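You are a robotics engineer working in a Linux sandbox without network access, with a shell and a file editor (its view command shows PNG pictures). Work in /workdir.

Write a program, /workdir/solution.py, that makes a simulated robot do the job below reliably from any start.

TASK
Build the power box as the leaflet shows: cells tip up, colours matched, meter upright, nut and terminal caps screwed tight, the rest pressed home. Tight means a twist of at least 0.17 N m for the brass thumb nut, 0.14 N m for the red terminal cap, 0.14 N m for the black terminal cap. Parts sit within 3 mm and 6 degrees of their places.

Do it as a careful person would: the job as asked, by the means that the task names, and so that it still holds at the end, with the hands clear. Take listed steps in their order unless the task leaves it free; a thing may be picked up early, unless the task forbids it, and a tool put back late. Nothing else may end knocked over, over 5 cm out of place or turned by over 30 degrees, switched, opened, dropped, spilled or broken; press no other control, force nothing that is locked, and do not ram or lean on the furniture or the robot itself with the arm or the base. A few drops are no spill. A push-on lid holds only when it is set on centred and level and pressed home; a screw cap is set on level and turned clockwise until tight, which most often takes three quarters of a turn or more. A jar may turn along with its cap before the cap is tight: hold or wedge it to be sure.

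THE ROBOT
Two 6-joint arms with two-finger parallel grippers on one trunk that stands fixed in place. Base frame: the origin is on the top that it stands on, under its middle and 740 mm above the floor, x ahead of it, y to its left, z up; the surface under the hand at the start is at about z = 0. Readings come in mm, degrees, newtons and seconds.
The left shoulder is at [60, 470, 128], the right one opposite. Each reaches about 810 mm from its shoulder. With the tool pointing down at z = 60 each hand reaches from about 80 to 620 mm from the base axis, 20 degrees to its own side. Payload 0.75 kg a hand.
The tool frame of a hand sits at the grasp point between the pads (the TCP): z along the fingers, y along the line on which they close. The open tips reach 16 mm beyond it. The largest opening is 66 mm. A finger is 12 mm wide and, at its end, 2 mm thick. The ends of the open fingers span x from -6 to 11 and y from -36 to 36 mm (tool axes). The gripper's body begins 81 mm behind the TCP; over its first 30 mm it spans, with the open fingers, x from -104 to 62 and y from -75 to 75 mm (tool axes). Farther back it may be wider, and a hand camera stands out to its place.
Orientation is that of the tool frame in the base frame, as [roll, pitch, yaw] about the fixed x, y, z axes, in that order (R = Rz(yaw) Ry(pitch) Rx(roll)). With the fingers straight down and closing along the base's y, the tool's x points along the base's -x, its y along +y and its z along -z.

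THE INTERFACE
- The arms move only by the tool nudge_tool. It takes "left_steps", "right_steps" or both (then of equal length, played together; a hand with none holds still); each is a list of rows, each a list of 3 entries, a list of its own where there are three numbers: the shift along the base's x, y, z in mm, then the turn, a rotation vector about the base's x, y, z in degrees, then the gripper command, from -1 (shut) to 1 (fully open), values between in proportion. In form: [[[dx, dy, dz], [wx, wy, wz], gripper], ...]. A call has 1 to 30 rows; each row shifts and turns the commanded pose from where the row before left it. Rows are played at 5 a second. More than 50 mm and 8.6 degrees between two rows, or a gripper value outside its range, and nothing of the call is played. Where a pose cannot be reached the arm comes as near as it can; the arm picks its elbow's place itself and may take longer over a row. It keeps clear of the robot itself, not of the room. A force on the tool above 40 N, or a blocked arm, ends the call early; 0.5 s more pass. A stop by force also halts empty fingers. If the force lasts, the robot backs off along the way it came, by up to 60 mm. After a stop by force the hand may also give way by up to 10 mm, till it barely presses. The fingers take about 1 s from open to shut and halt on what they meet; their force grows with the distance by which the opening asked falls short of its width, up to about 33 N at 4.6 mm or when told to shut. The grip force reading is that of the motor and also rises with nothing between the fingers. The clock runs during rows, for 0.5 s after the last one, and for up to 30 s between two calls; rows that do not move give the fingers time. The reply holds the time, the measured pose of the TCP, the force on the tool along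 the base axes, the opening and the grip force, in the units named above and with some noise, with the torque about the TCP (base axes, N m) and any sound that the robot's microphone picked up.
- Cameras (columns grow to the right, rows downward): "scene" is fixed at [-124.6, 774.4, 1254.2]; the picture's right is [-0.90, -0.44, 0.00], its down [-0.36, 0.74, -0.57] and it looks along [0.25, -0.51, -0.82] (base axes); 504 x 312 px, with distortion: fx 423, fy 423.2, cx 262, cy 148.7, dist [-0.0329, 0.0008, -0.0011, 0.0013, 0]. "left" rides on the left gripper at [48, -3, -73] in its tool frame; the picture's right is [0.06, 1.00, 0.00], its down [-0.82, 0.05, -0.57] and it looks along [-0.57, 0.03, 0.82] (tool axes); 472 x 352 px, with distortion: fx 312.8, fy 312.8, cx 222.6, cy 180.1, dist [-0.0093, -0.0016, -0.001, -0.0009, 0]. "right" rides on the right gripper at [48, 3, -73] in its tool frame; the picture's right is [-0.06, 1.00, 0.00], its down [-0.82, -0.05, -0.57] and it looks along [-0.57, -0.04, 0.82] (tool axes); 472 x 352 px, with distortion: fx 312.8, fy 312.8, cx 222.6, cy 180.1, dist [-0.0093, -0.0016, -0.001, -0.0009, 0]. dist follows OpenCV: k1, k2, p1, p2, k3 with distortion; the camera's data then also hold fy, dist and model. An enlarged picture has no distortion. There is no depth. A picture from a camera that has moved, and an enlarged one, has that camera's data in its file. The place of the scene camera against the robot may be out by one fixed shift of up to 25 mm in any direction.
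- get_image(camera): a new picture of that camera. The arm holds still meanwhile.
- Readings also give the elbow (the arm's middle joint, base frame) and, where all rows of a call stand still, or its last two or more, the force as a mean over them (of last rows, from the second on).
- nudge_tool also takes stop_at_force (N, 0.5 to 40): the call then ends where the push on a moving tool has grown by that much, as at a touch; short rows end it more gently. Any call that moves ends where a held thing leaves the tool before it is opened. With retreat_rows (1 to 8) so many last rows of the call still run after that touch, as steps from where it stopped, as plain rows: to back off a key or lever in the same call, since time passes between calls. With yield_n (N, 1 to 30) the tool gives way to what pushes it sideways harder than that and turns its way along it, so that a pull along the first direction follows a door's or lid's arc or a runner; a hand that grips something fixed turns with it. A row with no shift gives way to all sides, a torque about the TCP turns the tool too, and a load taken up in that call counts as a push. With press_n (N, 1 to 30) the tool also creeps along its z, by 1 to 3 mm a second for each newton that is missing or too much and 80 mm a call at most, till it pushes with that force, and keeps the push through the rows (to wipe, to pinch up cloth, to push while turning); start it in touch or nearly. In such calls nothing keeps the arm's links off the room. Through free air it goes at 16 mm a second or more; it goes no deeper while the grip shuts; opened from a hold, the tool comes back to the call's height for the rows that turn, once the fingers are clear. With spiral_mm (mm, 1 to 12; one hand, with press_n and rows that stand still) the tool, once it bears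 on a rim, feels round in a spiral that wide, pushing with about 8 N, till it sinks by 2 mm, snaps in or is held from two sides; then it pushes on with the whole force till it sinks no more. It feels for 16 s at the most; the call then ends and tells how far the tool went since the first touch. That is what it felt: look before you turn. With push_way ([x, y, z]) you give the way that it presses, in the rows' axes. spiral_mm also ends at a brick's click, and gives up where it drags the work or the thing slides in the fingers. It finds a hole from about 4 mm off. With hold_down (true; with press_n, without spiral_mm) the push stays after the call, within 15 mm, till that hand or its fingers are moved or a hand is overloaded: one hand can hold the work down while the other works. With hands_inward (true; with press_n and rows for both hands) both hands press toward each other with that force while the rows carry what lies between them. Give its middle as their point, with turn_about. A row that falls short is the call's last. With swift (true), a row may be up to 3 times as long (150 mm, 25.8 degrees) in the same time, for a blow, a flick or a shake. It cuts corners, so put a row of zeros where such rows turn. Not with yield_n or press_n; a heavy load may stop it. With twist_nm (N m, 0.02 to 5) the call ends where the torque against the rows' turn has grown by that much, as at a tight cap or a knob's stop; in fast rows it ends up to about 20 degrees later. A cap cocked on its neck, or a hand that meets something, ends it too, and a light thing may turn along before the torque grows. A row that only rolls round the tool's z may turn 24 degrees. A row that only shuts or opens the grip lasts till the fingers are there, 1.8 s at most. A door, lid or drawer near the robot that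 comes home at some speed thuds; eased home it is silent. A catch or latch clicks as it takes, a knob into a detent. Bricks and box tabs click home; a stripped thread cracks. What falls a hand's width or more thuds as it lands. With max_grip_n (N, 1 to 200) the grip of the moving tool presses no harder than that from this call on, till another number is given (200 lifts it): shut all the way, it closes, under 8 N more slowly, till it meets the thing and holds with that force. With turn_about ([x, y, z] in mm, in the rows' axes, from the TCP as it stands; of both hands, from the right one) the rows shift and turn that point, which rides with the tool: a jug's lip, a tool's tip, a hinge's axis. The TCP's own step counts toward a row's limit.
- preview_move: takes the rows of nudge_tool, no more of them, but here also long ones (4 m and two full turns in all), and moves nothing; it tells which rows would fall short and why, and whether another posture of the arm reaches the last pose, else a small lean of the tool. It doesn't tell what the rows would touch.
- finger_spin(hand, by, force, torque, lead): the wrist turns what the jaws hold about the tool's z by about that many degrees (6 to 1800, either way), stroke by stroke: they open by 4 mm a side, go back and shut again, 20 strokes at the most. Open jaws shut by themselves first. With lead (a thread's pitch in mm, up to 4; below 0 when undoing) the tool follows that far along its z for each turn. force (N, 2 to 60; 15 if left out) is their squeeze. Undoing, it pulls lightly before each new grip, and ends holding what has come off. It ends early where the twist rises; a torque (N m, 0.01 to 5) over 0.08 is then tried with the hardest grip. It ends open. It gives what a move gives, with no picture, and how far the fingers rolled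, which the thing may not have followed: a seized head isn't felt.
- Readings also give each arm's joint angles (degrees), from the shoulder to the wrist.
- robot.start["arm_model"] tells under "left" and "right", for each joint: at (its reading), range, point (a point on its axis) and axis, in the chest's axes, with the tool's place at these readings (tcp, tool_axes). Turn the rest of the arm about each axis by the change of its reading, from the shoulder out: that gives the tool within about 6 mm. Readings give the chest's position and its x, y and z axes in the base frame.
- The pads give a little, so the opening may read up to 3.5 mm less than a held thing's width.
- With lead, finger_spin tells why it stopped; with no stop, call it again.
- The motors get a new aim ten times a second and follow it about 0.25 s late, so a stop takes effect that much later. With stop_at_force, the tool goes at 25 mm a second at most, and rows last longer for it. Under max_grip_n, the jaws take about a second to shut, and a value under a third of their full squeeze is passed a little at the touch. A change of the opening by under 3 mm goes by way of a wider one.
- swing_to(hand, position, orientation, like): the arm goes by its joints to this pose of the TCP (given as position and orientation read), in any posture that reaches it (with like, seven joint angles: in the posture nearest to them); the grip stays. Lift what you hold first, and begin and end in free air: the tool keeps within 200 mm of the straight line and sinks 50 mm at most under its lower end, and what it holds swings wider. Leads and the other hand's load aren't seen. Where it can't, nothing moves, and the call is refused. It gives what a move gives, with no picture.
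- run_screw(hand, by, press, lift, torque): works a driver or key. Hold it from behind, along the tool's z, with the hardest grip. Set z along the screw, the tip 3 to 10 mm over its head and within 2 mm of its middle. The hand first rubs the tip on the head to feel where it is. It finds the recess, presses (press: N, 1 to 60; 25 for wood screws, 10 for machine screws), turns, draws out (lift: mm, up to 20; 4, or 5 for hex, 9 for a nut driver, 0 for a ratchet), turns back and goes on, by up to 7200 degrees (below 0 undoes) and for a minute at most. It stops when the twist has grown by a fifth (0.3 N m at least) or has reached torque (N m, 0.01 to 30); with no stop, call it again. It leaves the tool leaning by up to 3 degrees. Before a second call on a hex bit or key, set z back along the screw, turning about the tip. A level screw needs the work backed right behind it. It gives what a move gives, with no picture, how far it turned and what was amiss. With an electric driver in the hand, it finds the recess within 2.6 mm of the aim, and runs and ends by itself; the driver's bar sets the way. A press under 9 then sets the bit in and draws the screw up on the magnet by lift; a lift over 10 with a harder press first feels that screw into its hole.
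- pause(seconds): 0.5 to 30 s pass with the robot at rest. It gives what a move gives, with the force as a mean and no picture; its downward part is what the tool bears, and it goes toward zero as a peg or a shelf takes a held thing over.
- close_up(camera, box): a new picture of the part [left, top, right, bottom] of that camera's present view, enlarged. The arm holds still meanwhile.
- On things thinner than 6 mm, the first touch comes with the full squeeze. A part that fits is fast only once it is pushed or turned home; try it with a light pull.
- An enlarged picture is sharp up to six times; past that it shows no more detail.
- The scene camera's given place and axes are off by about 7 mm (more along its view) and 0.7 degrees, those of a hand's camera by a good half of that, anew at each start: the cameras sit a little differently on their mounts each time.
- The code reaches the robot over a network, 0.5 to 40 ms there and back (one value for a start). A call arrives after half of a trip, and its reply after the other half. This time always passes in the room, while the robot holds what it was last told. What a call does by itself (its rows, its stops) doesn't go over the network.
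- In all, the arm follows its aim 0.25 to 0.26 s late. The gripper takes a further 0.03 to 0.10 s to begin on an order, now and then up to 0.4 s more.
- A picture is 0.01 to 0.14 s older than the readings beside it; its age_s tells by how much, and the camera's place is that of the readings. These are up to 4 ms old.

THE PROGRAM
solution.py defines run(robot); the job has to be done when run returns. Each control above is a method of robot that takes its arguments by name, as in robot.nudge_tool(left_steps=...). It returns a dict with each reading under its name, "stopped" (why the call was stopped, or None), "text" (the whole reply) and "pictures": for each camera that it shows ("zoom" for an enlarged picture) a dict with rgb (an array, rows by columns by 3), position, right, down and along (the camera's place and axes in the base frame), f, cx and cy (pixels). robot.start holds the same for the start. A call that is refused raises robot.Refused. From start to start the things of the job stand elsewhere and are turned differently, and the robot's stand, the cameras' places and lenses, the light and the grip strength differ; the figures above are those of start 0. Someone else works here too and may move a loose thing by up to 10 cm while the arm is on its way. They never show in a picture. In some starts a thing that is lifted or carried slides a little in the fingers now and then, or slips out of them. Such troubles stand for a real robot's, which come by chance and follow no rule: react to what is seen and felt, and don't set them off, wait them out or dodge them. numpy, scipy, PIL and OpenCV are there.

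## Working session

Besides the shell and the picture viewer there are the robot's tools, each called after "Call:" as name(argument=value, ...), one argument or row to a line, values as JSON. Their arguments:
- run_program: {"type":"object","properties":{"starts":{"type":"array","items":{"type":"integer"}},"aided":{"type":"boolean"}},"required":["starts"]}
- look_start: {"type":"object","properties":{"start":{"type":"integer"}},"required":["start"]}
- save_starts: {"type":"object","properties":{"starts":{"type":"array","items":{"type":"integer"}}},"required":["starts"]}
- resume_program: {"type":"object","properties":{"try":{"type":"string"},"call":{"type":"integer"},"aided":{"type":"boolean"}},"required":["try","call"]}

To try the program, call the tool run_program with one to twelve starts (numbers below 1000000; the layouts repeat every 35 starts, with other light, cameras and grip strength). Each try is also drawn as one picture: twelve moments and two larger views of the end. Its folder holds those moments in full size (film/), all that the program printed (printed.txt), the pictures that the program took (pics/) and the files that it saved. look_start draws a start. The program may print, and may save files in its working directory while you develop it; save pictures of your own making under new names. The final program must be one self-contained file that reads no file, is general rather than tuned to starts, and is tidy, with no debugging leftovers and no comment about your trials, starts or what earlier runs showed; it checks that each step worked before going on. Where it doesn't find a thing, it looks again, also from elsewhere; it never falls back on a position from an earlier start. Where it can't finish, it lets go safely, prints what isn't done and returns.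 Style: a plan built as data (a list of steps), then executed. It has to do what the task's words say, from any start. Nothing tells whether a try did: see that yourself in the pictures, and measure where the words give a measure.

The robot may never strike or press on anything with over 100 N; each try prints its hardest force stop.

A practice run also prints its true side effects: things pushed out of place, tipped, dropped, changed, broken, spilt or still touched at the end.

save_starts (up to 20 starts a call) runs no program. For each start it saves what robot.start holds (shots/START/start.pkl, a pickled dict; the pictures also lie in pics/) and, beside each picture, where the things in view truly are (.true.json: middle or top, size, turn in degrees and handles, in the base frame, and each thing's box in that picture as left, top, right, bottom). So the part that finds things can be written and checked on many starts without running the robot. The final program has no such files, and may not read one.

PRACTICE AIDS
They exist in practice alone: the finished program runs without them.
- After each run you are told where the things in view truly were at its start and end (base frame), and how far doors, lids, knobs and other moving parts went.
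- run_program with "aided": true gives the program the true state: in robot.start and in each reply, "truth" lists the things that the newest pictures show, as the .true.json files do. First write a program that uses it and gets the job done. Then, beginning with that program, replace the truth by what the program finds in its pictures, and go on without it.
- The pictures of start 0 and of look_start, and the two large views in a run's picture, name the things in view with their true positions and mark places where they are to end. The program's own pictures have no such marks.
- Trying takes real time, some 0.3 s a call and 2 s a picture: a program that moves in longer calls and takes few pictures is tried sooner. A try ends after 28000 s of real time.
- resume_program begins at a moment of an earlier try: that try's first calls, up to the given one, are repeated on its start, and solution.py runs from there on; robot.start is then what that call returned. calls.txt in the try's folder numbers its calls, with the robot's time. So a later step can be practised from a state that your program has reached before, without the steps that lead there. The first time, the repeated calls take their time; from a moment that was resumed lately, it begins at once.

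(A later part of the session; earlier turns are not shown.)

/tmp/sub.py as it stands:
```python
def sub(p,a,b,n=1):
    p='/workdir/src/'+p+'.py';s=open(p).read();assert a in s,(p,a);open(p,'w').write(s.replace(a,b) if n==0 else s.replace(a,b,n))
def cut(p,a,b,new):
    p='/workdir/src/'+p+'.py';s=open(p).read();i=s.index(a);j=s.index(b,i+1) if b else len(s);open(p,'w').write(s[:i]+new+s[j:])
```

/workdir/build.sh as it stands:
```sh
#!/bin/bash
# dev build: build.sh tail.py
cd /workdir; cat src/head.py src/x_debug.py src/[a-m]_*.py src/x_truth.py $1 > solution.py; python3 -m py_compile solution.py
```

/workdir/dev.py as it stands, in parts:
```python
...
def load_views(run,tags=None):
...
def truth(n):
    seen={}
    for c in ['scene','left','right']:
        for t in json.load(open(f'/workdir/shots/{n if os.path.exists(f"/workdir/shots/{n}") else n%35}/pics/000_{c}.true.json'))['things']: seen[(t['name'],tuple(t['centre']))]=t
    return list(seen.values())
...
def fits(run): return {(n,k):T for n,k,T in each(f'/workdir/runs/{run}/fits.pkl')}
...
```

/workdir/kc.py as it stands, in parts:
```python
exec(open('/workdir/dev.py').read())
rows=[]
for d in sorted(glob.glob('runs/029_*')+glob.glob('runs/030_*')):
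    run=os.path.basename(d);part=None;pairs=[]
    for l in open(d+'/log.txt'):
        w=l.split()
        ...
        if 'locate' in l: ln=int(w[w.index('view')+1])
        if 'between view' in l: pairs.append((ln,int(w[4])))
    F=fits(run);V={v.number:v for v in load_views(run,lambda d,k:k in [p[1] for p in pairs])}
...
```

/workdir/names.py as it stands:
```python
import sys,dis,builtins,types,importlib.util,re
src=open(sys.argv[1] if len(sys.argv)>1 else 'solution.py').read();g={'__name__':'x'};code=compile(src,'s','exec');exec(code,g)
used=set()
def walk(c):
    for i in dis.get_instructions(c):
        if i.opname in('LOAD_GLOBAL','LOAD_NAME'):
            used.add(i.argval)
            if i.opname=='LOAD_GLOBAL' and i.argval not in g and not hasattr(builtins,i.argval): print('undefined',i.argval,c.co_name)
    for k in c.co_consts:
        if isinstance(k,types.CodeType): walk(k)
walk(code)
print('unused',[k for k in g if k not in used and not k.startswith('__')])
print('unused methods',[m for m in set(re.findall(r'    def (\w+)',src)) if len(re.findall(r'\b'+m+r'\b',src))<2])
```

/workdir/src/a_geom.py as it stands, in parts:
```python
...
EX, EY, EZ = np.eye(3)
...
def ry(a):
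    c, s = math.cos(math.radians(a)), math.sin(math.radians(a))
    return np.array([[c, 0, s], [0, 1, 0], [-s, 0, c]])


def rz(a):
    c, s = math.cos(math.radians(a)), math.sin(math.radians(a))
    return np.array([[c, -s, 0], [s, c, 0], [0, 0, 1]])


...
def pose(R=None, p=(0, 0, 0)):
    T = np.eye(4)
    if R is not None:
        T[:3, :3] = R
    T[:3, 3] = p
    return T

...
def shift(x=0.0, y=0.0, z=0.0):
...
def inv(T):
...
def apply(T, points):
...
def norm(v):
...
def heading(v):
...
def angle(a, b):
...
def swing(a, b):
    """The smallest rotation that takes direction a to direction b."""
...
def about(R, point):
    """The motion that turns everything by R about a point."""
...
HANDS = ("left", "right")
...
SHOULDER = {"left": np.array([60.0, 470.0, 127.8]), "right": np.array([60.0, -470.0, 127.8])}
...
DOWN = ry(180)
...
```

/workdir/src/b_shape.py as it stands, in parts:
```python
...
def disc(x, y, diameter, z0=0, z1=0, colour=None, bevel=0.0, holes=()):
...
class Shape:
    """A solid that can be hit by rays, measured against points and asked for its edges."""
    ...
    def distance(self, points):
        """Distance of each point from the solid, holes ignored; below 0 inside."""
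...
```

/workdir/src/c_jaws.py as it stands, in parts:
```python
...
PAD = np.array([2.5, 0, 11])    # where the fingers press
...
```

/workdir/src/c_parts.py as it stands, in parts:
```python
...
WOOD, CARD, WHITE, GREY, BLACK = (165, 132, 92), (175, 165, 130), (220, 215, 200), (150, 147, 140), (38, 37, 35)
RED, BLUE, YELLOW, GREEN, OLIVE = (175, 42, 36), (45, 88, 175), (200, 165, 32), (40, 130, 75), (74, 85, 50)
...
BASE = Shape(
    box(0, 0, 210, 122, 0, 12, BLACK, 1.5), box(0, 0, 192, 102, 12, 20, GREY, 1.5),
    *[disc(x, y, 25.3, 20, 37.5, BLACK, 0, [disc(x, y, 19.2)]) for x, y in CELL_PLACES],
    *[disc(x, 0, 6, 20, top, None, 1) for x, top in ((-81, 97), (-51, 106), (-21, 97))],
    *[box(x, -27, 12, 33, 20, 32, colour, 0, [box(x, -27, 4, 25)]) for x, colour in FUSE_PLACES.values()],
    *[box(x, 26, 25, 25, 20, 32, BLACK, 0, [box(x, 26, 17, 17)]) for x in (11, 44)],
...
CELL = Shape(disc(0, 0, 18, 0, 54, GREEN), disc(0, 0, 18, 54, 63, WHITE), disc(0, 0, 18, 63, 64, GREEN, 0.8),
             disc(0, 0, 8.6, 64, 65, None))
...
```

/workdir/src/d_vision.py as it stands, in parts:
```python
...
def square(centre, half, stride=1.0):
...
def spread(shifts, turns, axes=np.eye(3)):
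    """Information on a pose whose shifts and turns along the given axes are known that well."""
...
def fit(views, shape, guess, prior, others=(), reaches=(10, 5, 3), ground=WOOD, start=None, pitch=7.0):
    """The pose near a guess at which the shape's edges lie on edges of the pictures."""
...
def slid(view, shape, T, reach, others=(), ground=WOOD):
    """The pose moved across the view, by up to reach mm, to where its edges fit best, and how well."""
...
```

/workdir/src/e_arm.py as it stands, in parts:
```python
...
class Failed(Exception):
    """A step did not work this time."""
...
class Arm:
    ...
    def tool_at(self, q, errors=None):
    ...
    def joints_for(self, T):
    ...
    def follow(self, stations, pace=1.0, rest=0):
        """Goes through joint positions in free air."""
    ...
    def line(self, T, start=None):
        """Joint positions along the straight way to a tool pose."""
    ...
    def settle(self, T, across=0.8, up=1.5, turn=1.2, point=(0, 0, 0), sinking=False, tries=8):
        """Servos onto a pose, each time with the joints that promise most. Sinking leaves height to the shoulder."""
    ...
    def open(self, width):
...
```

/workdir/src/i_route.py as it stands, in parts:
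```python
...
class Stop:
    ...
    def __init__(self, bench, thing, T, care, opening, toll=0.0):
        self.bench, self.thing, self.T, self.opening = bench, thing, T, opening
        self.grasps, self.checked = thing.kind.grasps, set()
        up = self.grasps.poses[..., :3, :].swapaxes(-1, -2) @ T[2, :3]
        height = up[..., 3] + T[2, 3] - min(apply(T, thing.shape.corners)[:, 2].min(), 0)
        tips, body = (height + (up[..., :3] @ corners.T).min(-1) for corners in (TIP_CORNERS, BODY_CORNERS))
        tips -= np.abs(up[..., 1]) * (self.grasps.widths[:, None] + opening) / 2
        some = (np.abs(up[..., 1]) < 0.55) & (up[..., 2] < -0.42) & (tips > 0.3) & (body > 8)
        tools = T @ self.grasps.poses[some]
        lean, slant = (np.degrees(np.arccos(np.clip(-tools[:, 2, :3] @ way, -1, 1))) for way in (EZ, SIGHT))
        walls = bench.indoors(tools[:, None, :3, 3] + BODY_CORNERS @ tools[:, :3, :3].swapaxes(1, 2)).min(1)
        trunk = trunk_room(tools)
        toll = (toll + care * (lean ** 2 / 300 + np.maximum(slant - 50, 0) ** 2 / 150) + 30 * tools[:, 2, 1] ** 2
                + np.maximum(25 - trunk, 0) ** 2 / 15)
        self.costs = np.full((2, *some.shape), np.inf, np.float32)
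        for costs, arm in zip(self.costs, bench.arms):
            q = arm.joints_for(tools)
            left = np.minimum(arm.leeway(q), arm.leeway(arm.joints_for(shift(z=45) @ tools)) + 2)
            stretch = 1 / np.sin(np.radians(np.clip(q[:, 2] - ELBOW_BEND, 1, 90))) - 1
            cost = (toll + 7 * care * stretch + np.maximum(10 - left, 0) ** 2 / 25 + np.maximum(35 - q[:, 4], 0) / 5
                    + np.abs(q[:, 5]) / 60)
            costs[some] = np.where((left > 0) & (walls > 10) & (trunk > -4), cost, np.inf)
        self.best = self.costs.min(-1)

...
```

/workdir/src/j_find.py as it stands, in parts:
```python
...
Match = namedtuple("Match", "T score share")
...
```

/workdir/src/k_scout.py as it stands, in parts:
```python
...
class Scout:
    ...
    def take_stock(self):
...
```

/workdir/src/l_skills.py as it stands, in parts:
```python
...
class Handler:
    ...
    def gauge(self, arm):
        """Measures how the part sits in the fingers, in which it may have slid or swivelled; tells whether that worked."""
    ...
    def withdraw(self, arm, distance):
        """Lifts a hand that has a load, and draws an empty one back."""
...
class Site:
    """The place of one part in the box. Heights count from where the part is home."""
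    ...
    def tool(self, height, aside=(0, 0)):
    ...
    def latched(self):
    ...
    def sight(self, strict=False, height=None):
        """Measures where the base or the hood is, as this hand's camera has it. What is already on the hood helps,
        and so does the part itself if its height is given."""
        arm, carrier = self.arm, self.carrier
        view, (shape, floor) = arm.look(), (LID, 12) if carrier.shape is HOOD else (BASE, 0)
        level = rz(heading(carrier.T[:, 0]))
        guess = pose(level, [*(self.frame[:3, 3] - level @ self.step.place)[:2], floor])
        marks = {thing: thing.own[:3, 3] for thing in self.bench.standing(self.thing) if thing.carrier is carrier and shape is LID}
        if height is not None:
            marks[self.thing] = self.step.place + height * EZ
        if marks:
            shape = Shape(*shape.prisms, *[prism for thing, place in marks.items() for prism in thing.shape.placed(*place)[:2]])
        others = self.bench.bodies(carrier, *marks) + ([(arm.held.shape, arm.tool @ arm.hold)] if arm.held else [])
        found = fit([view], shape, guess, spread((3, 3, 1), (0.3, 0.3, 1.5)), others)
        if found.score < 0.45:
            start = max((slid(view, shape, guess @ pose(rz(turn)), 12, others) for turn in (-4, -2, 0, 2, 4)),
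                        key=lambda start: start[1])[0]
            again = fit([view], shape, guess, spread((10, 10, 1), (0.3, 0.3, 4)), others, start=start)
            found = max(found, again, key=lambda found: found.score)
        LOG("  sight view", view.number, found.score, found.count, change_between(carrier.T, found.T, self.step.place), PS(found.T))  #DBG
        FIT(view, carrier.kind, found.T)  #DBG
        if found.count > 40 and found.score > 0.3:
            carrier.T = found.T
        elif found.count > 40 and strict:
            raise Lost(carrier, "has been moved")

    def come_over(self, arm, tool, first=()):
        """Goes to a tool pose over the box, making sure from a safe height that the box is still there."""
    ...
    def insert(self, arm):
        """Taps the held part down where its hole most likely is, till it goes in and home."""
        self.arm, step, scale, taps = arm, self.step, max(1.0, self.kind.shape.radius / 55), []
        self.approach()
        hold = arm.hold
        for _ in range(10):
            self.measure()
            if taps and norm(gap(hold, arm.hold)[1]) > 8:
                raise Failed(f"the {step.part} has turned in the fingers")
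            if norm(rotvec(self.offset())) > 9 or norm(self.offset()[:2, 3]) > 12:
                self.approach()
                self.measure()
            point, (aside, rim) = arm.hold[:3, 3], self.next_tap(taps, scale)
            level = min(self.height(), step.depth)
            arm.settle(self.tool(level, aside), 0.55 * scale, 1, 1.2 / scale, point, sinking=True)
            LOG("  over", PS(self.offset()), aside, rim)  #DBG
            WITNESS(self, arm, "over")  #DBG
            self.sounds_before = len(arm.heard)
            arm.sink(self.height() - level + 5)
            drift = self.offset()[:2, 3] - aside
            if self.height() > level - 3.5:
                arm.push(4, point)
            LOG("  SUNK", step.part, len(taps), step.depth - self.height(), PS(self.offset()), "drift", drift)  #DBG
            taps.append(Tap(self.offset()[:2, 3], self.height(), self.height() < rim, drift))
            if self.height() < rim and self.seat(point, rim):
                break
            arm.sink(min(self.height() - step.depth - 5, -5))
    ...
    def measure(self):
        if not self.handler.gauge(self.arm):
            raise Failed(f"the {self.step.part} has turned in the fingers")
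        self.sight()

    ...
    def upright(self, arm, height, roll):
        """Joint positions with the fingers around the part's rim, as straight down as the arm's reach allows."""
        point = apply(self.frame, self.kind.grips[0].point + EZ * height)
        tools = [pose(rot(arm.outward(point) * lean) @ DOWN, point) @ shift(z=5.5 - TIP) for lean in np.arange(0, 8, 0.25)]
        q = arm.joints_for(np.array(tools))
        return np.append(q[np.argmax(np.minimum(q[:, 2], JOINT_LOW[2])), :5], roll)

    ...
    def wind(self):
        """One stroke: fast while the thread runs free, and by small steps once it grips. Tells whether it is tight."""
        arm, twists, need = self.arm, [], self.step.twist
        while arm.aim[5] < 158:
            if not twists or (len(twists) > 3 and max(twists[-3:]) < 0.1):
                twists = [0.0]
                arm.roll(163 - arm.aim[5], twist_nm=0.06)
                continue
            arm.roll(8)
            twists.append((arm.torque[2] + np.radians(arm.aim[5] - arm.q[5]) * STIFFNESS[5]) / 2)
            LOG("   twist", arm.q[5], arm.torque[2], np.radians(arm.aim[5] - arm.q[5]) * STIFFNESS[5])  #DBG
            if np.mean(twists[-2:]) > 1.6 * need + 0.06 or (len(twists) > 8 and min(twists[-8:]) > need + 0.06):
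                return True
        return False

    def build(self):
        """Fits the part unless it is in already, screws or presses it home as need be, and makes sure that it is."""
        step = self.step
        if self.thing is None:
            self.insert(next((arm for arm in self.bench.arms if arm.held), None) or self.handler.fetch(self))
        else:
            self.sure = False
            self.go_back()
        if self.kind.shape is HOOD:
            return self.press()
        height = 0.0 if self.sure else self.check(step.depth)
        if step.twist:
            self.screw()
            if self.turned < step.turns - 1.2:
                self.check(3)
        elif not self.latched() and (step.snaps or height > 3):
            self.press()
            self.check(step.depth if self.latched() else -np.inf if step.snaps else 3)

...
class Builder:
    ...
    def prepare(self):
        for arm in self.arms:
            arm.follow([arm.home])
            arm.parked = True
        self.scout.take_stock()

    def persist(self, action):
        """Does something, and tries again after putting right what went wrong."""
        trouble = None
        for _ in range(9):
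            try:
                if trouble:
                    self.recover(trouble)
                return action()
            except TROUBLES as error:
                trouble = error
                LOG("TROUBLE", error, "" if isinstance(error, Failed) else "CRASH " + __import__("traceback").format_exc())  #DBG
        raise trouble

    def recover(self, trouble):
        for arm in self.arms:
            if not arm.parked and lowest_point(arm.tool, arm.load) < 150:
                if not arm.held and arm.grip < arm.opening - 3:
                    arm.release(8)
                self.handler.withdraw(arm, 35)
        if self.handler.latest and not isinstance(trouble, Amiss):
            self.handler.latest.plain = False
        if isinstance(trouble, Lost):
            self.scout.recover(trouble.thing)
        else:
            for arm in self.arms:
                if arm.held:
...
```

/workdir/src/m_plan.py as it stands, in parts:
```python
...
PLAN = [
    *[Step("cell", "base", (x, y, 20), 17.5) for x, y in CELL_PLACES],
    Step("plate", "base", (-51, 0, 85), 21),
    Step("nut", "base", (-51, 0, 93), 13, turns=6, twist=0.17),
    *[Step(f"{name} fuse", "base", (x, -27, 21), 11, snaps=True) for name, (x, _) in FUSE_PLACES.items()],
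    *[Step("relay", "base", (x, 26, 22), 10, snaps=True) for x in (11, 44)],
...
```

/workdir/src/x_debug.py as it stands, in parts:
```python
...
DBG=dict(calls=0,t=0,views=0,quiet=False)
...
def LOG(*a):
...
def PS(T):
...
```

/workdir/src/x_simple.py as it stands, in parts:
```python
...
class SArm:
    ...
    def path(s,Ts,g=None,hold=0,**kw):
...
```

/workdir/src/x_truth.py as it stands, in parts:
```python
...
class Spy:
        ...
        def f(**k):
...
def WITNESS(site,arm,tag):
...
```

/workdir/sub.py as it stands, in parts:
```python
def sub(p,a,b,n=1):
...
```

```bash
cd /workdir && cat > kc2.py <<'E'
exec(open('/workdir/dev.py').read())
D=[]
for d in sorted(glob.glob('runs/02[89]_*')+glob.glob('runs/030_*')):
    run=os.path.basename(d);part=None;L=[]
    for l in open(d+'/log.txt'):
        w=l.split()
        if '=====' in l: part=' '.join(w[4:])
        if part!='cell': continue
        if 'locate' in l: ln=int(w[w.index('view')+1])
        if 'between view' in l: n=int(w[4]);n0=ln
        if 'sight view' in l: s=int(w[4])
        if 'entered' in l: L.append((n0,n,s,np.array(l.split('[')[1].split('|')[0].split(),float)))
    F=fits(run);V={v.number:v for v in load_views(run,lambda d,k:k in [x for p in L for x in p[1:3]])}
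    for n0,n,s,e in L:
        if (n0,'cell') not in F or F[n0,'cell'][2,2]<.99: continue
        v,v2=V[n],V[s]
        D.append((v,F[n0,'cell'],F[n,'cell'],F[s,'base'][:3,:3]@e,v2.arm.tool_at(v2.q)[:3,:3],v.arm.tool_at(v.q)[:3,:3]))
def test(shape,label,zs=.7,tilt=1,level=False):
    r=[]
    for v,T0,T,e,R2,R1 in D:
        if level: T0=about(swing(T0[:3,2],EZ),apply(T0,[0,0,55]))@T0
        if shape is None: f=Match(T,0,0)
        else: f=fit([v],shape,T0,spread((10,10,zs),(tilt,tilt,12)),reaches=(10,6,3),start=slid(v,shape,T0,2)[0],pitch=5)
        e=e+R2@((R1.T@(f.T-T)[:3,3])*[1,0,1]);y=R2[:,1]
        r.append([*(rz(90-heading(y))@e),f.score,angle(f.T[:3,2],EZ),angle(apply(T0,[0,0,64])-v.camera[:3,3],-EZ)])
    r=np.array(r);m=r[:,5]<20
    print(label,len(r),'mean',r.mean(0)[:5],'sd',r.std(0)[:3],'big',np.sort(np.abs(r[:,0]))[-5:],'endon',m.sum(),r[m].mean(0)[[0,2,3]],r[m].std(0)[0])
test(None,'asis')
for t in (1,.3,.1):
    for lv in (0,1): test(CELL,('tilt',t,lv),tilt=t,level=lv)
for dd in (18.2,18.4,18.6):
    C=Shape(disc(0, 0, dd, 0, 54, GREEN), disc(0, 0, dd, 54, 63, WHITE), disc(0, 0, dd, 63, 64, GREEN, 0.8),disc(0, 0, 8.6*dd/18, 64, 65, None))
    test(C,dd,tilt=.3,level=1)
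E
time ./py kc2.py 2>&1 | grep -v -i warn | tail -50
```

```text
asis 207 mean [0.55 0.09 1.28 0.   1.12] sd [2.08 0.9  1.71] big [6.31 6.59 6.88 9.03 9.69] endon 22 [1.92 2.1  0.  ] 3.0915031831057465
('tilt', 1, 0) 207 mean [0.54 0.09 1.21 0.45 1.09] sd [2.08 0.9  1.74] big [6.31 6.59 6.88 9.03 9.67] endon 22 [1.91 1.94 0.54] 3.08924310043505
('tilt', 1, 1) 207 mean [0.5  0.09 1.2  0.45 0.99] sd [1.96 0.9  1.86] big [5.68 6.11 6.34 6.83 6.88] endon 22 [1.68 2.15 0.51] 2.5286016637743596
('tilt', 0.3, 0) 207 mean [0.47 0.09 1.18 0.44 0.94] sd [1.85 0.9  1.81] big [5.04 5.09 6.39 6.54 6.88] endon 22 [1.26 2.18 0.47] 2.061577194173772
('tilt', 0.3, 1) 207 mean [0.51 0.09 0.93 0.42 0.69] sd [1.91 0.89 1.71] big [5.18 5.6  6.58 6.77 6.95] endon 22 [1.71 1.94 0.43] 2.3114956744237176
('tilt', 0.1, 0) 207 mean [0.46 0.09 1.02 0.44 0.86] sd [1.85 0.89 1.72] big [5.07 5.22 6.45 6.53 6.86] endon 22 [1.05 2.01 0.43] 2.1756441335934977
('tilt', 0.1, 1) 207 mean [0.54 0.09 0.35 0.33 0.19] sd [1.96 0.89 1.8 ] big [5.59 5.87 6.05 6.8  7.6 ] endon 22 [1.54 1.93 0.4 ] 2.385057650912941
18.2 207 mean [0.66 0.09 0.71 0.46 0.68] sd [1.89 0.89 1.71] big [5.39 5.64 6.16 6.79 7.27] endon 22 [1.75 1.97 0.53] 2.326069397624105
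18.4 207 mean [0.74 0.09 0.55 0.48 0.65] sd [1.89 0.89 1.76] big [5.46 5.63 5.89 6.85 7.37] endon 22 [1.74 1.86 0.57] 2.330405056922488
18.6 207 mean [0.71 0.09 0.55 0.46 0.63] sd [1.92 0.89 1.76] big [5.46 5.63 6.   6.85 7.35] endon 22 [1.74 1.78 0.55] 2.3321117669660447
real	0m27.886s
user	0m25.651s
sys	0m1.499s
```

```bash
cd /workdir && ls shots | wc -l && cat > far.py <<'E'
exec(open('/workdir/dev.py').read())
R=[]
for n in sorted(int(x) for x in os.listdir('shots') if x.isdigit()):
    b=[t for t in truth(n) if t['name']=='power box base']
    if not b: continue
    b=b[0];T=pose(rz(b['yaw']),b['centre'])
    d=[min(norm((apply(T,p)-SHOULDER[h])[:2]) for h in HANDS) for p in((-51,0,0),(-70,-30,0),(-70,30,0))]
    R.append((max(d),n,np.round(d),b['centre'],b['yaw']))
for r in sorted(R,key=lambda r:-r[0])[:12]: print(r[1:])
import re
print()
for d in sorted(glob.glob('runs/02[5-9]_*')+glob.glob('runs/030_*')):
    m=re.findall(r'TRUTH nut .* carrier \[(.*?)\] (\S+)',open(d+'/log.txt').read())
    if not m: continue
    c=eval(m[-1][0]);T=pose(rz(float(m[-1][1])),c)
    dd=[min(norm((apply(T,p)-SHOULDER[h])[:2]) for h in HANDS) for p in((-51,0,0),(-70,-30,0),(-70,30,0))]
    if max(dd)>525: print(d,int(d.split('start')[1])%35,np.round(dd),c,m[-1][1])
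E
./py far.py
```

```text
50
(13, array([570., 534., 583.]), [404.0, -24.0, 53.0], -104.0)
(48, array([570., 534., 583.]), [404.0, -24.0, 53.0], -104.0)
(23, array([553., 563., 545.]), [327.0, -23.0, 53.0], -173.0)
(26, array([562., 561., 563.]), [342.0, -34.0, 53.0], -158.0)
(61, array([562., 561., 563.]), [342.0, -34.0, 53.0], -158.0)
(22, array([541., 508., 545.]), [382.0, -15.0, 53.0], -91.0)
(0, array([539., 507., 540.]), [360.0, -29.0, 53.0], -89.0)
(35, array([539., 507., 540.]), [360.0, -29.0, 53.0], -89.0)
(4, array([525., 494., 526.]), [343.0, -24.0, 53.0], -89.0)
(39, array([525., 494., 526.]), [343.0, -24.0, 53.0], -89.0)
(11, array([520., 487., 525.]), [364.0, -1.0, 53.0], -93.0)
(17, array([523., 491., 524.]), [348.0, -18.0, 53.0], -89.0)

runs/025_start26 26 [552. 573. 552.] (341.0, -44.0, 53.0) -161.0
runs/026_start0 0 [537. 505. 538.] (359.0, -28.0, 53.0) -88.0
runs/026_start11 11 [523. 490. 530.] (366.0, -3.0, 53.0) -94.0
runs/027_start13 13 [567. 532. 580.] (403.0, -22.0, 53.0) -103.0
runs/027_start22 22 [540. 507. 544.] (381.0, -15.0, 53.0) -90.0
runs/027_start23 23 [553. 566. 544.] (328.0, -24.0, 53.0) -174.0
runs/028_start92 22 [542. 509. 546.] (382.0, -16.0, 53.0) -91.0
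runs/028_start96 26 [560. 563. 561.] (342.0, -36.0, 53.0) -158.0
runs/029_start109 4 [525. 494. 526.] (343.0, -24.0, 53.0) -89.0
runs/029_start127 22 [542. 508. 546.] (383.0, -15.0, 53.0) -91.0
runs/030_start140 0 [538. 506. 538.] (359.0, -29.0, 53.0) -88.0
runs/030_start153 13 [596. 561. 614.] (422.0, -37.0, 53.0) -111.0
```

```bash
cd /workdir && grep -h -o "TROUBLE .*" runs/02[6-9]_*/log.txt runs/030_*/log.txt | sed -E 's/[0-9.]+//g' | cut -c1-70 | sort | uniq -c | sort -rn | head -40; ./st 027_start13 | cut -c1-900; grep -n "def square" -A4 src/d_vision.py
```

```text
     28 TROUBLE no red cap was found
     17 TROUBLE the black cap is not where it was seen
     14 TROUBLE no black cap was found
     12 TROUBLE the cell did not go in
     10 TROUBLE the charger is not where it was seen
      9 TROUBLE the red cap is not where it was seen
      9 TROUBLE the cell slipped out of the fingers 
      9 TROUBLE no hand can take the knob to its place
      9 TROUBLE no good hold of the meter was got
      7 TROUBLE no nut was found
      6 TROUBLE the relay is not where it was seen
      6 TROUBLE the cell slipped out of the fingers
      5 TROUBLE the fingers missed the black cap 
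      5 TROUBLE the charger is not where it was seen 
      5 TROUBLE no relay was found
      4 TROUBLE the relay is not where it was seen 
      4 TROUBLE the meter is not where it was seen 
      4 TROUBLE the left arm was stopped: stopped in row  (left hand): the for
      3 TROUBLE the plate slipped out of the fingers 
      3 TROUBLE the nut is not where it was seen
      3 TROUBLE the hood is not where it was seen 
      2 TROUBLE the yellow fuse is not where it was seen 
      2 TROUBLE the right arm was stopped: out of reach
      2 TROUBLE the left arm was stopped: out of reach 
      2 TROUBLE the hood slipped out of the fingers 
      2 TROUBLE the fingers missed the charger 
      2 TROUBLE the fingers missed the cell 
      2 TROUBLE the charger slipped out of the fingers 
      2 TROUBLE the cell is not where it was seen
      2 TROUBLE the base has been moved 
      1 TROUBLE the yellow fuse is not where it was seen
      1 TROUBLE the red fuse is not where it was seen 
      1 TROUBLE the red fuse has turned in the fingers 
      1 TROUBLE the plate did not go in 
      1 TROUBLE the outlet is not where it was seen 
      1 TROUBLE the nut slipped out of the fingers
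      1 TROUBLE the nut is not where it was seen 
      1 TROUBLE the meter is not where it was seen
      1 TROUBLE the left arm was stopped: out of reach
      1 TROUBLE the knob is not where it was seen 
027_start13: ?| cel@125 t| cel@159 t| cel@185 [198:cell slipped out of the fi]?t| cel@236 t| cel@271 t| cel@307 t| pla@345 t| nut@372 twwwwwww| redf@466 Pt| bluf@527 t| yelf@555 P[583:fingers missed the yellow ]P[611:yellow fuse is not where i]?Pt| rel@688 t| rel@723 t| cha@750 Pt| hoo@802 tp| kno@838 ttttt| out@911 t| met@942 t| redc@967 tw(pop)wwwwp| blac@1052 t(pop)w[1121:left arm was stopped: out ](pop)wwwwpp end@1199
70:def square(centre, half, stride=1.0):
71-    steps = np.arange(-half, half + 1) * stride
72-    return np.dstack(np.meshgrid(steps, steps)) + centre
73-
74-
```

```bash
cd /workdir && cat src/k_scout.py
```

```text
# ---------------------------------------------------------------- looking around

TABLE = np.array([(x, y, 15.0) for x in range(20, 631, 30) for y in range(-740, 561, 30)
                  if 130 < min(math.hypot(x - s[0], y - s[1]) for s in SHOULDER.values()) < 690 and math.hypot(x, y) > 70])
MAP_STEP = 8
MAP = np.moveaxis(np.mgrid[-80:780:MAP_STEP, -900:760:MAP_STEP, :1][..., 0], 0, -1).astype(float)
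SMALL = [kind for kind in KINDS.values() if kind.shape.radius < 100]
SURE, LIKELY, PLAUSIBLE = 0.63, 0.5, 0.42


class Scout:
    """Keeps the bench's list of things up to date. Stock tells how many there are of each kind."""

    def __init__(self, bench, stock):
        self.bench, self.arms, self.stock = bench, bench.arms, stock
        self.outlooks = {arm: self.list_outlooks(arm) for arm in self.arms}
        self.refuted, self.misses = [], Counter()

    @staticmethod
    def list_outlooks(arm):
        """Joint positions to look from, the camera's place at each, and which cells of the table it sees well."""
        points = itertools.product((120, 240, 360, 480), arm.side * np.arange(0, 661, 110), [0])
        q, cameras = map(np.concatenate, zip(*(arm.gazes(np.array(p), (400, 480), (-15, 5, 20)) for p in points)))
        lens, sees = copy.copy(arm.lens), []
        lens.hidden = grown(lens.hidden, 22)
        for lens.camera in cameras:
            rays = TABLE - lens.camera[:3, 3]
            sees.append(lens.shows(lens.project(TABLE), 25) & (unit(rays)[:, 2] < -0.74) & (TABLE[:, 1] * arm.side > -200))
        return q, cameras[:, :3, 3], np.array(sees)

    def tour(self, cells, stations):
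        """Takes the cameras around till the cells have been in view, keeping off the stations that were used before.
        Yields a picture from each place."""
        wanted, least = cells.astype(float), 0.015 * cells.sum()
        while True:
            choices = []
            for arm in (arm for arm in self.arms if not arm.held):
                q, eyes, sees = self.outlooks[arm]
                gain = sees @ wanted * np.all([norm(eyes - eye) > 50 for eye in stations], 0)
                worth = gain / (300 + 250 * arm.parked + np.abs(q - arm.q).max(1))
                choices.append((worth.max(), gain[worth.argmax()], arm, worth.argmax()))
            _, gain, arm, best = max(choices, key=lambda choice: choice[0])
            if gain <= least:
                return
            q, eye, sees = (column[best] for column in self.outlooks[arm])
            stations.append(eye)
            if self.visit(arm, q):
                wanted[sees] = 0
                yield arm.look()

    def visit(self, arm, q, opening=WIDEST):
        arm.grip = opening
        try:
            self.bench.travel(arm, q, rest=1)
        except Failed:
            return False
        return True

    def calibrate(self):
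        """Finds the base and calibrates both arms on it; gives the views of the table that were taken."""
        stations, base = [], None
        for view in itertools.chain(*(self.tour(norm(TABLE - [330, 0, 0]) < reach, stations) for reach in (220, 400, 900))):
            view.arm.gains = white_balance([view])
            base = spot_base(Chart(view))
            if base is not None:
                break
        else:
            raise Failed("the base was not found")
        close, views = [], []
        for arm in sorted(self.arms, key=lambda arm: arm.parked):
            options = arm.gazes(base[:3, 3] + 20 * EZ, (330, 420, 520), (10, 25, 40, 55))[0]
            options, chosen, whole = options[np.abs(options[:, 5]) < 120], [arm.q], []
            for _ in range(5):
                chosen.append(options[np.argmax(np.min([norm((options - q) * [2, 2, 1, 1, 1, 0.6]) for q in chosen], 0))])
            for q, opening in zip(sorted(chosen[1:], key=lambda q: -q[5] * arm.q[5]), (WIDEST, 30, WIDEST, WIDEST, WIDEST)):
                if not self.visit(arm, q, opening):
                    continue
                if opening < WIDEST:
                    whole.append(arm.look())
                    arm.open(WIDEST)
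                whole.append(arm.look())
                arm.gains = white_balance(whole)
                spotted = spot_base(Chart(whole[-1]))
                base = base if spotted is None else spotted
                close.append((arm.look(base[:3, 3] + 30 * EZ, 240), base))
            reconcile(arm, whole)
            calibrate_mount(arm, whole)
            views += whole
        base = calibrate_joints(self.arms, [s for s in (sight_base(view, T, True) for view, T in close) if s], base)
        base = calibrate_joints(self.arms, [s for s in (sight_base(view, base, False) for view, _ in close) if s], base)
        LOG("calib", DBG["calib"], PS(base))  #DBG
        self.bench.things = [Thing(KINDS["base"], base)]
        return [view.arm.adopt(view) for view in views]

    def map_table(self, views):
        """Takes the table's ends for walls, what hides its far side for propped leaflets, and other strangers for heaps."""
        bench, known = self.bench, self.certain()
        space = MAP + np.multiply.outer([0, 20, 40], EZ)[:, None, None]
        paints = np.array([Chart(view, known).at(view.project(np.vstack(space))) for view in views])
        seen, wood, card = (mask.sum(0).reshape(space.shape[:3]) for mask in (paints != UNSEEN, among(WOOD)[paints], among(CARD)[paints]))
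        parts = np.vstack([ROBOT_BODY] + [apply(thing.T, thing.shape.cloud) for thing in bench.things
                                          if thing.score > LIKELY or thing.kind not in SMALL])
        explained = cKDTree(parts[:, :2]).query(MAP[..., :2], distance_upper_bound=14)[0] < 14
        regions = ndimage.label(ndimage.binary_opening(wood[0] > 0.1 * seen[0]))[0]
        table = regions == np.bincount(regions[regions > 0]).argmax()
        bench.low[1], bench.high[0] = min(MAP[table, 1].min(), -570), max(MAP[table, 0].max(), 650)
        for arm in self.arms:
            arm.wall = max(arm.wall, (arm.side * (MAP[table, 1] - SHOULDER[arm.hand][1])).max())
        beyond = ~ndimage.binary_fill_holes(table | explained)
        beyond = beyond[tuple(ndimage.distance_transform_edt((seen[0] == 0) & ~explained, return_indices=True)[1])]
        beyond = ndimage.binary_opening(beyond & (MAP[..., 0] > 430), np.ones((2, 2)))
        height = 2.5 * (MAP[..., 0] - np.maximum.accumulate(np.where(beyond, 0, MAP[..., 0])))
        heaps = ndimage.binary_opening((wood + 0.6 * card < 0.34 * seen) & ~explained & ~beyond, np.ones((1, 2, 2)))
        heaps[2] &= heaps[1]
        clutter = np.vstack([(MAP + height[..., None] * EZ)[beyond & (height < 290)], space[heaps] + 10 * EZ])
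        bench.clutter = clutter[(clutter[:, 0] > 0) & (bench.indoors(clutter) > 0)]
        perches = [apply(thing.T, thing.shape.cloud) for thing in bench.things if thing.kind.perches]
        bench.doubtful = np.vstack([MAP[~table & ~explained], *perches])

    def take_stock(self):
        self.map_table(self.calibrate() + self.survey(self.stock, 3))
        for thing in self.bench.things:
            rolls = thing.kind.round and thing.shape is not CELL and thing.T[2, 2] < 0.9
            thing.plain = thing.shape.radius > 45 or (thing.score >= SURE and not rolls and not self.bench.uneven(thing.T[:3, 3]))

    def ranked(self, name):
        """The things of a kind that are most likely the real ones."""
        return sorted(self.bench.named(name), key=lambda thing: -thing.score)[:self.stock.get(name, 4)]

    def certain(self, *without):
        return [(thing.shape, thing.T) for thing in self.bench.standing(*without)
                if thing.score >= (SURE if thing.kind in SMALL else PLAUSIBLE) and thing in self.ranked(thing.kind.name)]

    def lenience(self, kind):
        """How much less is asked of a sighting after the whole table has shown nothing better."""
        return 0.04 * min(self.misses[kind.name], 3)

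    def enter(self, thing):
        """Lists a thing that was seen, unless a better sighting claims its place."""
        if thing and thing.score >= PLAUSIBLE - self.lenience(thing.kind):
            thing.score -= 0.08 * sum(other.kind is thing.kind and clash(other, thing) for other in self.refuted)
            rivals = [other for other in self.bench.standing() if clash(other, thing)]
            weight = {other: other.score + (other.kind not in SMALL) for other in [thing, *rivals]}
            if max(weight, key=weight.get) is thing:
                self.bench.things = [other for other in self.bench.things if other not in rivals] + [thing]

    def scan(self, view):
        """Lists what a view shows. Small parts are told apart in enlarged pictures."""
        bench, tried = self.bench, []
        for kind in (KINDS["hood"], KINDS["tray"]):
            if not any(thing.score > 0.9 for thing in bench.named(kind.name)):
                known = [body for body in self.certain() if body[0] is not kind.shape]
                chart = Chart(view, known)
                for patch, kinds in leads(chart, [kind]):
                    self.enter(identify(bench, [chart], kinds, patch, known))

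        def fresh(chart):
            for patch, kinds in leads(chart, SMALL):
                place = chart.view.on_level(patch.pixel, 20)
                if chart.at(patch.pixel[None, None])[0, 0] != UNSEEN and not any(
                        colours == patch.colours and norm(place - other) < 12 for colours, other in tried):
                    yield patch, kinds, place

        for _, _, centre in fresh(Chart(view, self.certain())):
            chart = Chart(view.arm.look(centre, 140), self.certain())
            for patch, kinds, place in fresh(chart):
                tried.append((patch.colours, place))
                thing = identify(bench, [chart], kinds, patch, self.certain())
                self.enter(thing)
                if thing and thing.score >= SURE:
                    chart.strike(thing.shape, thing.T)

    def survey(self, names, laps, near=None):
        """Looks around, first near a place if one is given, till all parts of these kinds have been seen; gives the views."""
        def missing(level):
            return [name for name in names if sum(thing.score >= level for thing in self.bench.named(name)) < self.stock[name]]

        stations, views, everywhere = [], [], np.ones(len(TABLE), bool)
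        rounds = [] if near is None else [norm(TABLE[:, :2] - near[:2]) < reach for reach in (120, 120, 220)]
        for cells in rounds + [everywhere] * laps:
            for view in self.tour(cells, stations):
                self.scan(view)
                views.append(view)
                if near is not None and not missing(SURE):
                    break
            if not missing(LIKELY):
                break
        self.misses.update(missing(LIKELY))
        self.bench.things = [thing for thing in self.bench.things if thing in self.ranked(thing.kind.name) or thing.score >= SURE]
        LOG("survey", len(stations), ["%s %.2f %d,%d%s" % (t.kind.name, t.score, *t.middle[:2], " lying" * int(t.T[2, 2] < .9)) for t in self.bench.things if t.score < 1])  #DBG
        return views

    def circle(self, thing, others, carrier):
        """Charts of a part from above and from two sides. A carrier under it sets their cameras right."""
        bench, charts = self.bench, []
        arm = min(self.arms, key=lambda arm: norm(thing.middle - SHOULDER[arm.hand]) + 100 * arm.parked)
        q, cameras = arm.gazes(thing.middle, (280, 340, 400), range(-30, 46, 15))
        ways = unit(cameras[:, :3, 3] - thing.middle)
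        blocked = [np.isfinite(render(others, (corner + thing.middle) / 2, ways)[0]) for corner in apply(thing.T, thing.shape.corners)]
        bother = 0.7 * np.mean(blocked, 0) + norm(cameras[:, :3, 3] - thing.middle) / 3000
        fresh, apart = ways[:, 2], np.ones(len(q))
        for _ in range(3):
            best = np.argmax(fresh - bother - np.abs(q - arm.q).max(1) / 1500)
            fresh = apart = np.minimum(apart, np.minimum(norm(ways - ways[best]), 0.6))
            if self.visit(arm, q[best]):
                view = arm.look(thing.middle, 2 * thing.shape.radius + (110 if carrier else 60))
                if carrier:
                    found = fit([view], carrier.shape, carrier.T, spread(2, 0.5), bench.bodies(carrier), start=slid(view, carrier.shape, carrier.T, 6)[0])
                    view.camera = carrier.T @ inv(found.T) @ view.camera
                charts.append(Chart(view, others))
        if not charts:
            raise Failed(f"the {thing.kind.name} cannot be looked at")
        return charts

    def study(self, thing, carrier=None):
        """Learns for sure what a part is and how it lies. On a carrier it may be cocked."""
        others = self.certain(thing)
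        charts = self.circle(thing, others, carrier)
        hints = [(0, Patch(PAINTS, charts[0].view.project(thing.middle), 0, False), [thing.kind])]
        hints += [(i, patch, kinds) for i, chart in enumerate(charts[:2])
                  for patch, kinds in leads(chart, SMALL if thing.score < SURE else [thing.kind])
                  if norm(chart.view.on_level(patch.pixel, thing.middle[2]) - thing.middle) < 35]
        sightings = [identify(self.bench, charts[i:] + charts[:i], kinds, patch, others) for i, patch, kinds in hints]
        for way in range(0, 360, 60) if carrier else ():
            cocked = moved(thing.T, thing.shape.middle, np.array([0, 0, 8, *rz(way)[:, 0] * 35]))
            sightings.append(Thing(thing.kind, *examine(charts, thing.kind, cocked, others)[:2]))
        self.confirm(thing, charts, sightings, others)
        thing.plain = True

    def confirm(self, thing, charts, sightings, others, reach=4.0):
        """Gives a part the pose that fits the charts best, unless they show nothing or something else there."""
        before, found = thing.T, examine(charts, thing.kind, thing.T, others, reach)
        score = found.score + 0.06 if thing.plain or thing.kind not in SMALL else found.score * (0.45 + 0.55 * found.share)
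        best = max((other for other in [Thing(thing.kind, found.T, score), *sightings] if other and norm(other.middle - thing.middle) < 40),
                   key=lambda other: other.score, default=Thing(thing.kind, before, 0.0))
        LOG("  locate" if thing.plain else "  STUDY", thing.kind.name, "view", charts[0].view.number, found.score, found.share, "known", thing.score, "best", best.kind.name, best.score, change_between(before, best.T, thing.shape.middle), PS(best.T))  #DBG
        DBG["best"] = [FIT(chart.view, best.kind, best.T) for chart in charts] and best  #DBG
        if best.kind is not thing.kind or best.score < np.clip(1 - thing.score, 0.38, 0.47) - self.lenience(thing.kind):
            self.refuted += [thing] * (not thing.plain)
            raise Lost(thing, "is not where it was seen")
        alike = (best.T @ pose(rz(turn)) for turn in range(0, 360, thing.kind.period))
        thing.T, thing.score = min(alike, key=lambda T: norm(gap(before, T)[1])), max(thing.score, best.score, SURE)

    def search(self, name):
        """Looks the whole table over anew for a kind of part of which none is left in the list."""
        if self.misses[name] > 5:
            raise Failed(f"no {name} was found")
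        self.bench.things = [thing for thing in self.bench.things
                             if thing.carrier or thing.kind not in SMALL or (thing.score >= SURE and self.misses[name] < 3)]
        self.survey([name], 2)

    def recover(self, thing):
        """Finds a thing again that is not where it was."""
        if thing.shape is BASE or (thing.shape is HOOD and thing.carrier):
            return self.follow_base(thing)
        self.bench.things = [other for other in self.bench.things if other is not thing]
        self.survey([thing.kind.name], 1, thing.middle)

    def follow_base(self, carrier):
        """Finds the base with all that is built onto it, by the edges of the base or of its hood."""
        bench, stations = self.bench, []
        parts = [prism for thing in bench.things if thing.carrier is carrier for prism in thing.shape.placed(*thing.own[:3, 3])[:2]]
        whole = Shape(*carrier.shape.prisms, *parts)
        for reach in (100, 100, 150, 150, 250):
            for view in self.tour(norm(TABLE[:, :2] - carrier.T[:2, 3]) < reach, stations):
                chart = Chart(view)
                T = max((chart.match(whole, carrier.T @ pose(rz(turn)), 130) for turn in range(-48, 49, 6)),
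                        key=lambda match: match.score).T
                close, others = view.arm.look(apply(T, whole.middle), 260), [(Shape(*parts), T)] if parts else []
                T = max((slid(close, carrier.shape, T @ pose(rz(turn)), 15, others) for turn in range(-6, 7, 2)),
                        key=lambda found: found[1])[0]
                found = fit([close], carrier.shape, T, spread((10, 10, 3), (0.3, 0.3, 3)), others, reaches=(8, 5, 3))
                LOG("follow", close.number, found.score, PS(found.T), "was", PS(carrier.T))  #DBG
                if found.score > 0.4:
                    carrier.T = found.T
                    return
        raise Lost(carrier, "was not found again")
```

```bash
cd /workdir && grep -l "base has been moved" runs/02[6-9]_*/log.txt runs/030_*/log.txt; cat > /tmp/e.py <<'E'
exec(open('/workdir/sub.py').read())
f='l_skills'
import inspect
print(open('/workdir/sub.py').read())
E
./py /tmp/e.py
```

```text
runs/029_start115/log.txt
runs/030_start153/log.txt
def sub(p,a,b,n=1):
    p='/workdir/src/'+p.replace('src/','').replace('.py','')+'.py';s=open(p).read();assert a in s,(p,a);open(p,'w').write(s.replace(a,b) if n==0 else s.replace(a,b,n))
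def cut(p,a,b,new):
    p='/workdir/src/'+p.replace('src/','').replace('.py','')+'.py';s=open(p).read();i=s.index(a);j=s.index(b,i+1) if b else len(s);open(p,'w').write(s[:i]+new+s[j:])
```

```bash
cd /workdir && cat > /tmp/e.py <<'E'
exec(open('/workdir/sub.py').read())
f='l_skills'
sub(f,'''        for _ in range(10):
            self.measure()
''','''        for _ in range(10):
            self.sounds_before = len(arm.heard)
            self.measure()
''')
sub(f,'''            WITNESS(self, arm, "over")  #DBG
            self.sounds_before = len(arm.heard)
''','''            WITNESS(self, arm, "over")  #DBG
''')
sub(f,'''        if not self.handler.gauge(self.arm):
            raise Failed(f"the {self.step.part} has turned''','''        if not (self.handler.gauge(self.arm) or self.latched()):
            raise Failed(f"the {self.step.part} has turned''')
sub(f,'np.arange(0, 8, 0.25)','np.arange(0, 12, 0.25)')
sub(f,'''        while arm.aim[5] < 158:
            if not twists''','''        while arm.aim[5] < 158 and arm.opening > self.kind.grips[0].width - 8:
            if not twists''')
sub(f,'''    def build(self):
''','''    def drag(self, way):
        """Grips the empty socket at this place and slides the base along by it."""
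        bench, cloud = self.bench, self.bench.cloud()
        grasps = [pose(rz(turn) @ ry(lean) @ DOWN, 7 * EZ) @ shift(*-PAD) for turn in (0, 180) for lean in range(-24, 25, 8)]

        def merit(arm, tool):
            leeway = arm.leeway(arm.joints_for(np.array([shift(z=25), shift(*way)]) @ tool)).min()
            return min(leeway, bench.room(cloud[cloud[:, 2] > 40], tool, 38), 10) - 20 * tool[2, 2]

        arm, grasp = max(itertools.product(bench.arms, grasps), key=lambda choice: merit(choice[0], self.frame @ choice[1]))
        LOG("DRAG", way, arm.hand, PS(self.frame @ grasp), merit(arm, self.frame @ grasp))  #DBG
        arm.grip = 38
        self.come_over(arm, shift(z=25) @ self.frame @ grasp)
        arm.follow(arm.line(shift(z=2) @ self.frame @ grasp), pace=0.3)
        arm.settle(self.frame @ grasp, 1.2, 1.2, 1.5, PAD)
        arm.open(0)
        if arm.opening > 21:
            arm.follow(arm.line(shift(*way, 1) @ arm.tool), pace=0.12)
            self.carrier.T = shift(*way) @ self.carrier.T
        LOG("  dragged", arm.opening)  #DBG
        arm.open(38)
        self.handler.withdraw(arm, 60)
        self.sight(strict=True)

    def build(self):
''')
sub(f,'''        self.scout.take_stock()

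''','''        self.scout.take_stock()
        try:
            self.draw_near()
        except Failed as trouble:
            LOG("TROUBLE", trouble)  #DBG
            self.recover(trouble)

    def draw_near(self):
        """Slides the empty base a little nearer if one of its screws lies at the very end of the arms' reach."""
        site = Site(self.handler, next(step for step in PLAN if step.part == "relay"))
        base, others = site.carrier.T, self.bench.cloud(site.carrier) * [1, 1, 0]

        def stretch(way):
            screws = apply(shift(*way) @ base, [step.place for step in PLAN if step.twist])
            return np.min([norm((screws - shoulder)[:, :2]) for shoulder in SHOULDER.values()], 0).max()

        def cost(way):
            room = BASE.distance(apply(inv(shift(*way) @ base), others)).min()
            return max(stretch(way), 535) + norm(way) / 10 - min(room, 40) / 2 - 10 * min(room, 12)

        if stretch((0, 0)) > 555:
            way = min((way for way in square(0, 7, 5).reshape(-1, 2) if norm(way) < 37), key=cost)
            LOG("NEAR", way, stretch((0, 0)), stretch(way), cost(np.zeros(2)), cost(way))  #DBG
            if stretch(way) < stretch((0, 0)) - 8:
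                site.drag(way)

''')
sub('i_route','''+ np.maximum(25 - trunk, 0) ** 2 / 15)''','''+ np.maximum(25 - trunk, 0) ** 2 / 15 + care * (thing.shape is CELL) * np.maximum(24 - slant, 0) / 4)''')
E
./py /tmp/e.py && echo 'def run(robot): dev_run(robot,upto=1)' > /tmp/tail1.py && ./build.sh /tmp/tail1.py && ./py names.py; grep -B12 -A6 "base has been moved" runs/029_start115/log.txt | cut -c1-200 | grep -v " > "
```

```text
unused ['wrap', 'ON_BACK', 'ON_RIGHT', 'run', 'dev_leaflet', 'TELL']
unused methods ['__getattr__']
 323  341.8   travel right [ 54.75  -0.17 121.47   4.4   52.7  -37.77] level 0 0 slack 12.0
 325  344.3   locate plate view 169 0.68 0.85 known 0.5 best plate 0.74 [-1.03  0.96 -1.5   0.6   0.57 -0.07] [245.1 -197.5 9.3 | -0.1 -0.4 89.5]
 327  346.4    settle [-0.02 -0.12 -0.75 -0.16 -0.1   0.06]
 328  346.4   between view 170 0.65 0.93 [ 0.02  0.17 -0.08  0.05  0.32 -0.01]
 329  348.1   gripped 59.4 of 60
 329  348.1   travel right [61.81 18.31 79.4  -1.21 77.9  60.52] level 130 0 slack 7.24
 331  353.7   sight view 171 0.16 48 [ 7.54  6.38  0.3   0.11 -0.02  0.01] [242.9 -69.1 0.0 | -0.0 0.0 -180.0]
 331  353.7 TROUBLE the base has been moved 
 332  355.1   travel right [ -0. -12.  95.  15.  90. -90.] level 0 0 slack 12.0
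 333  359.6   travel left [-53.89  20.34  37.47  20.98 105.11 102.84] level 0 0 slack 12.0
 336  362.3 follow 173 0.66 [235.2 -76.7 -0.8 | 0.1 -0.1 180.0] was [235.3 -75.7 -0.2 | 0.1 -0.0 -180.0]
```

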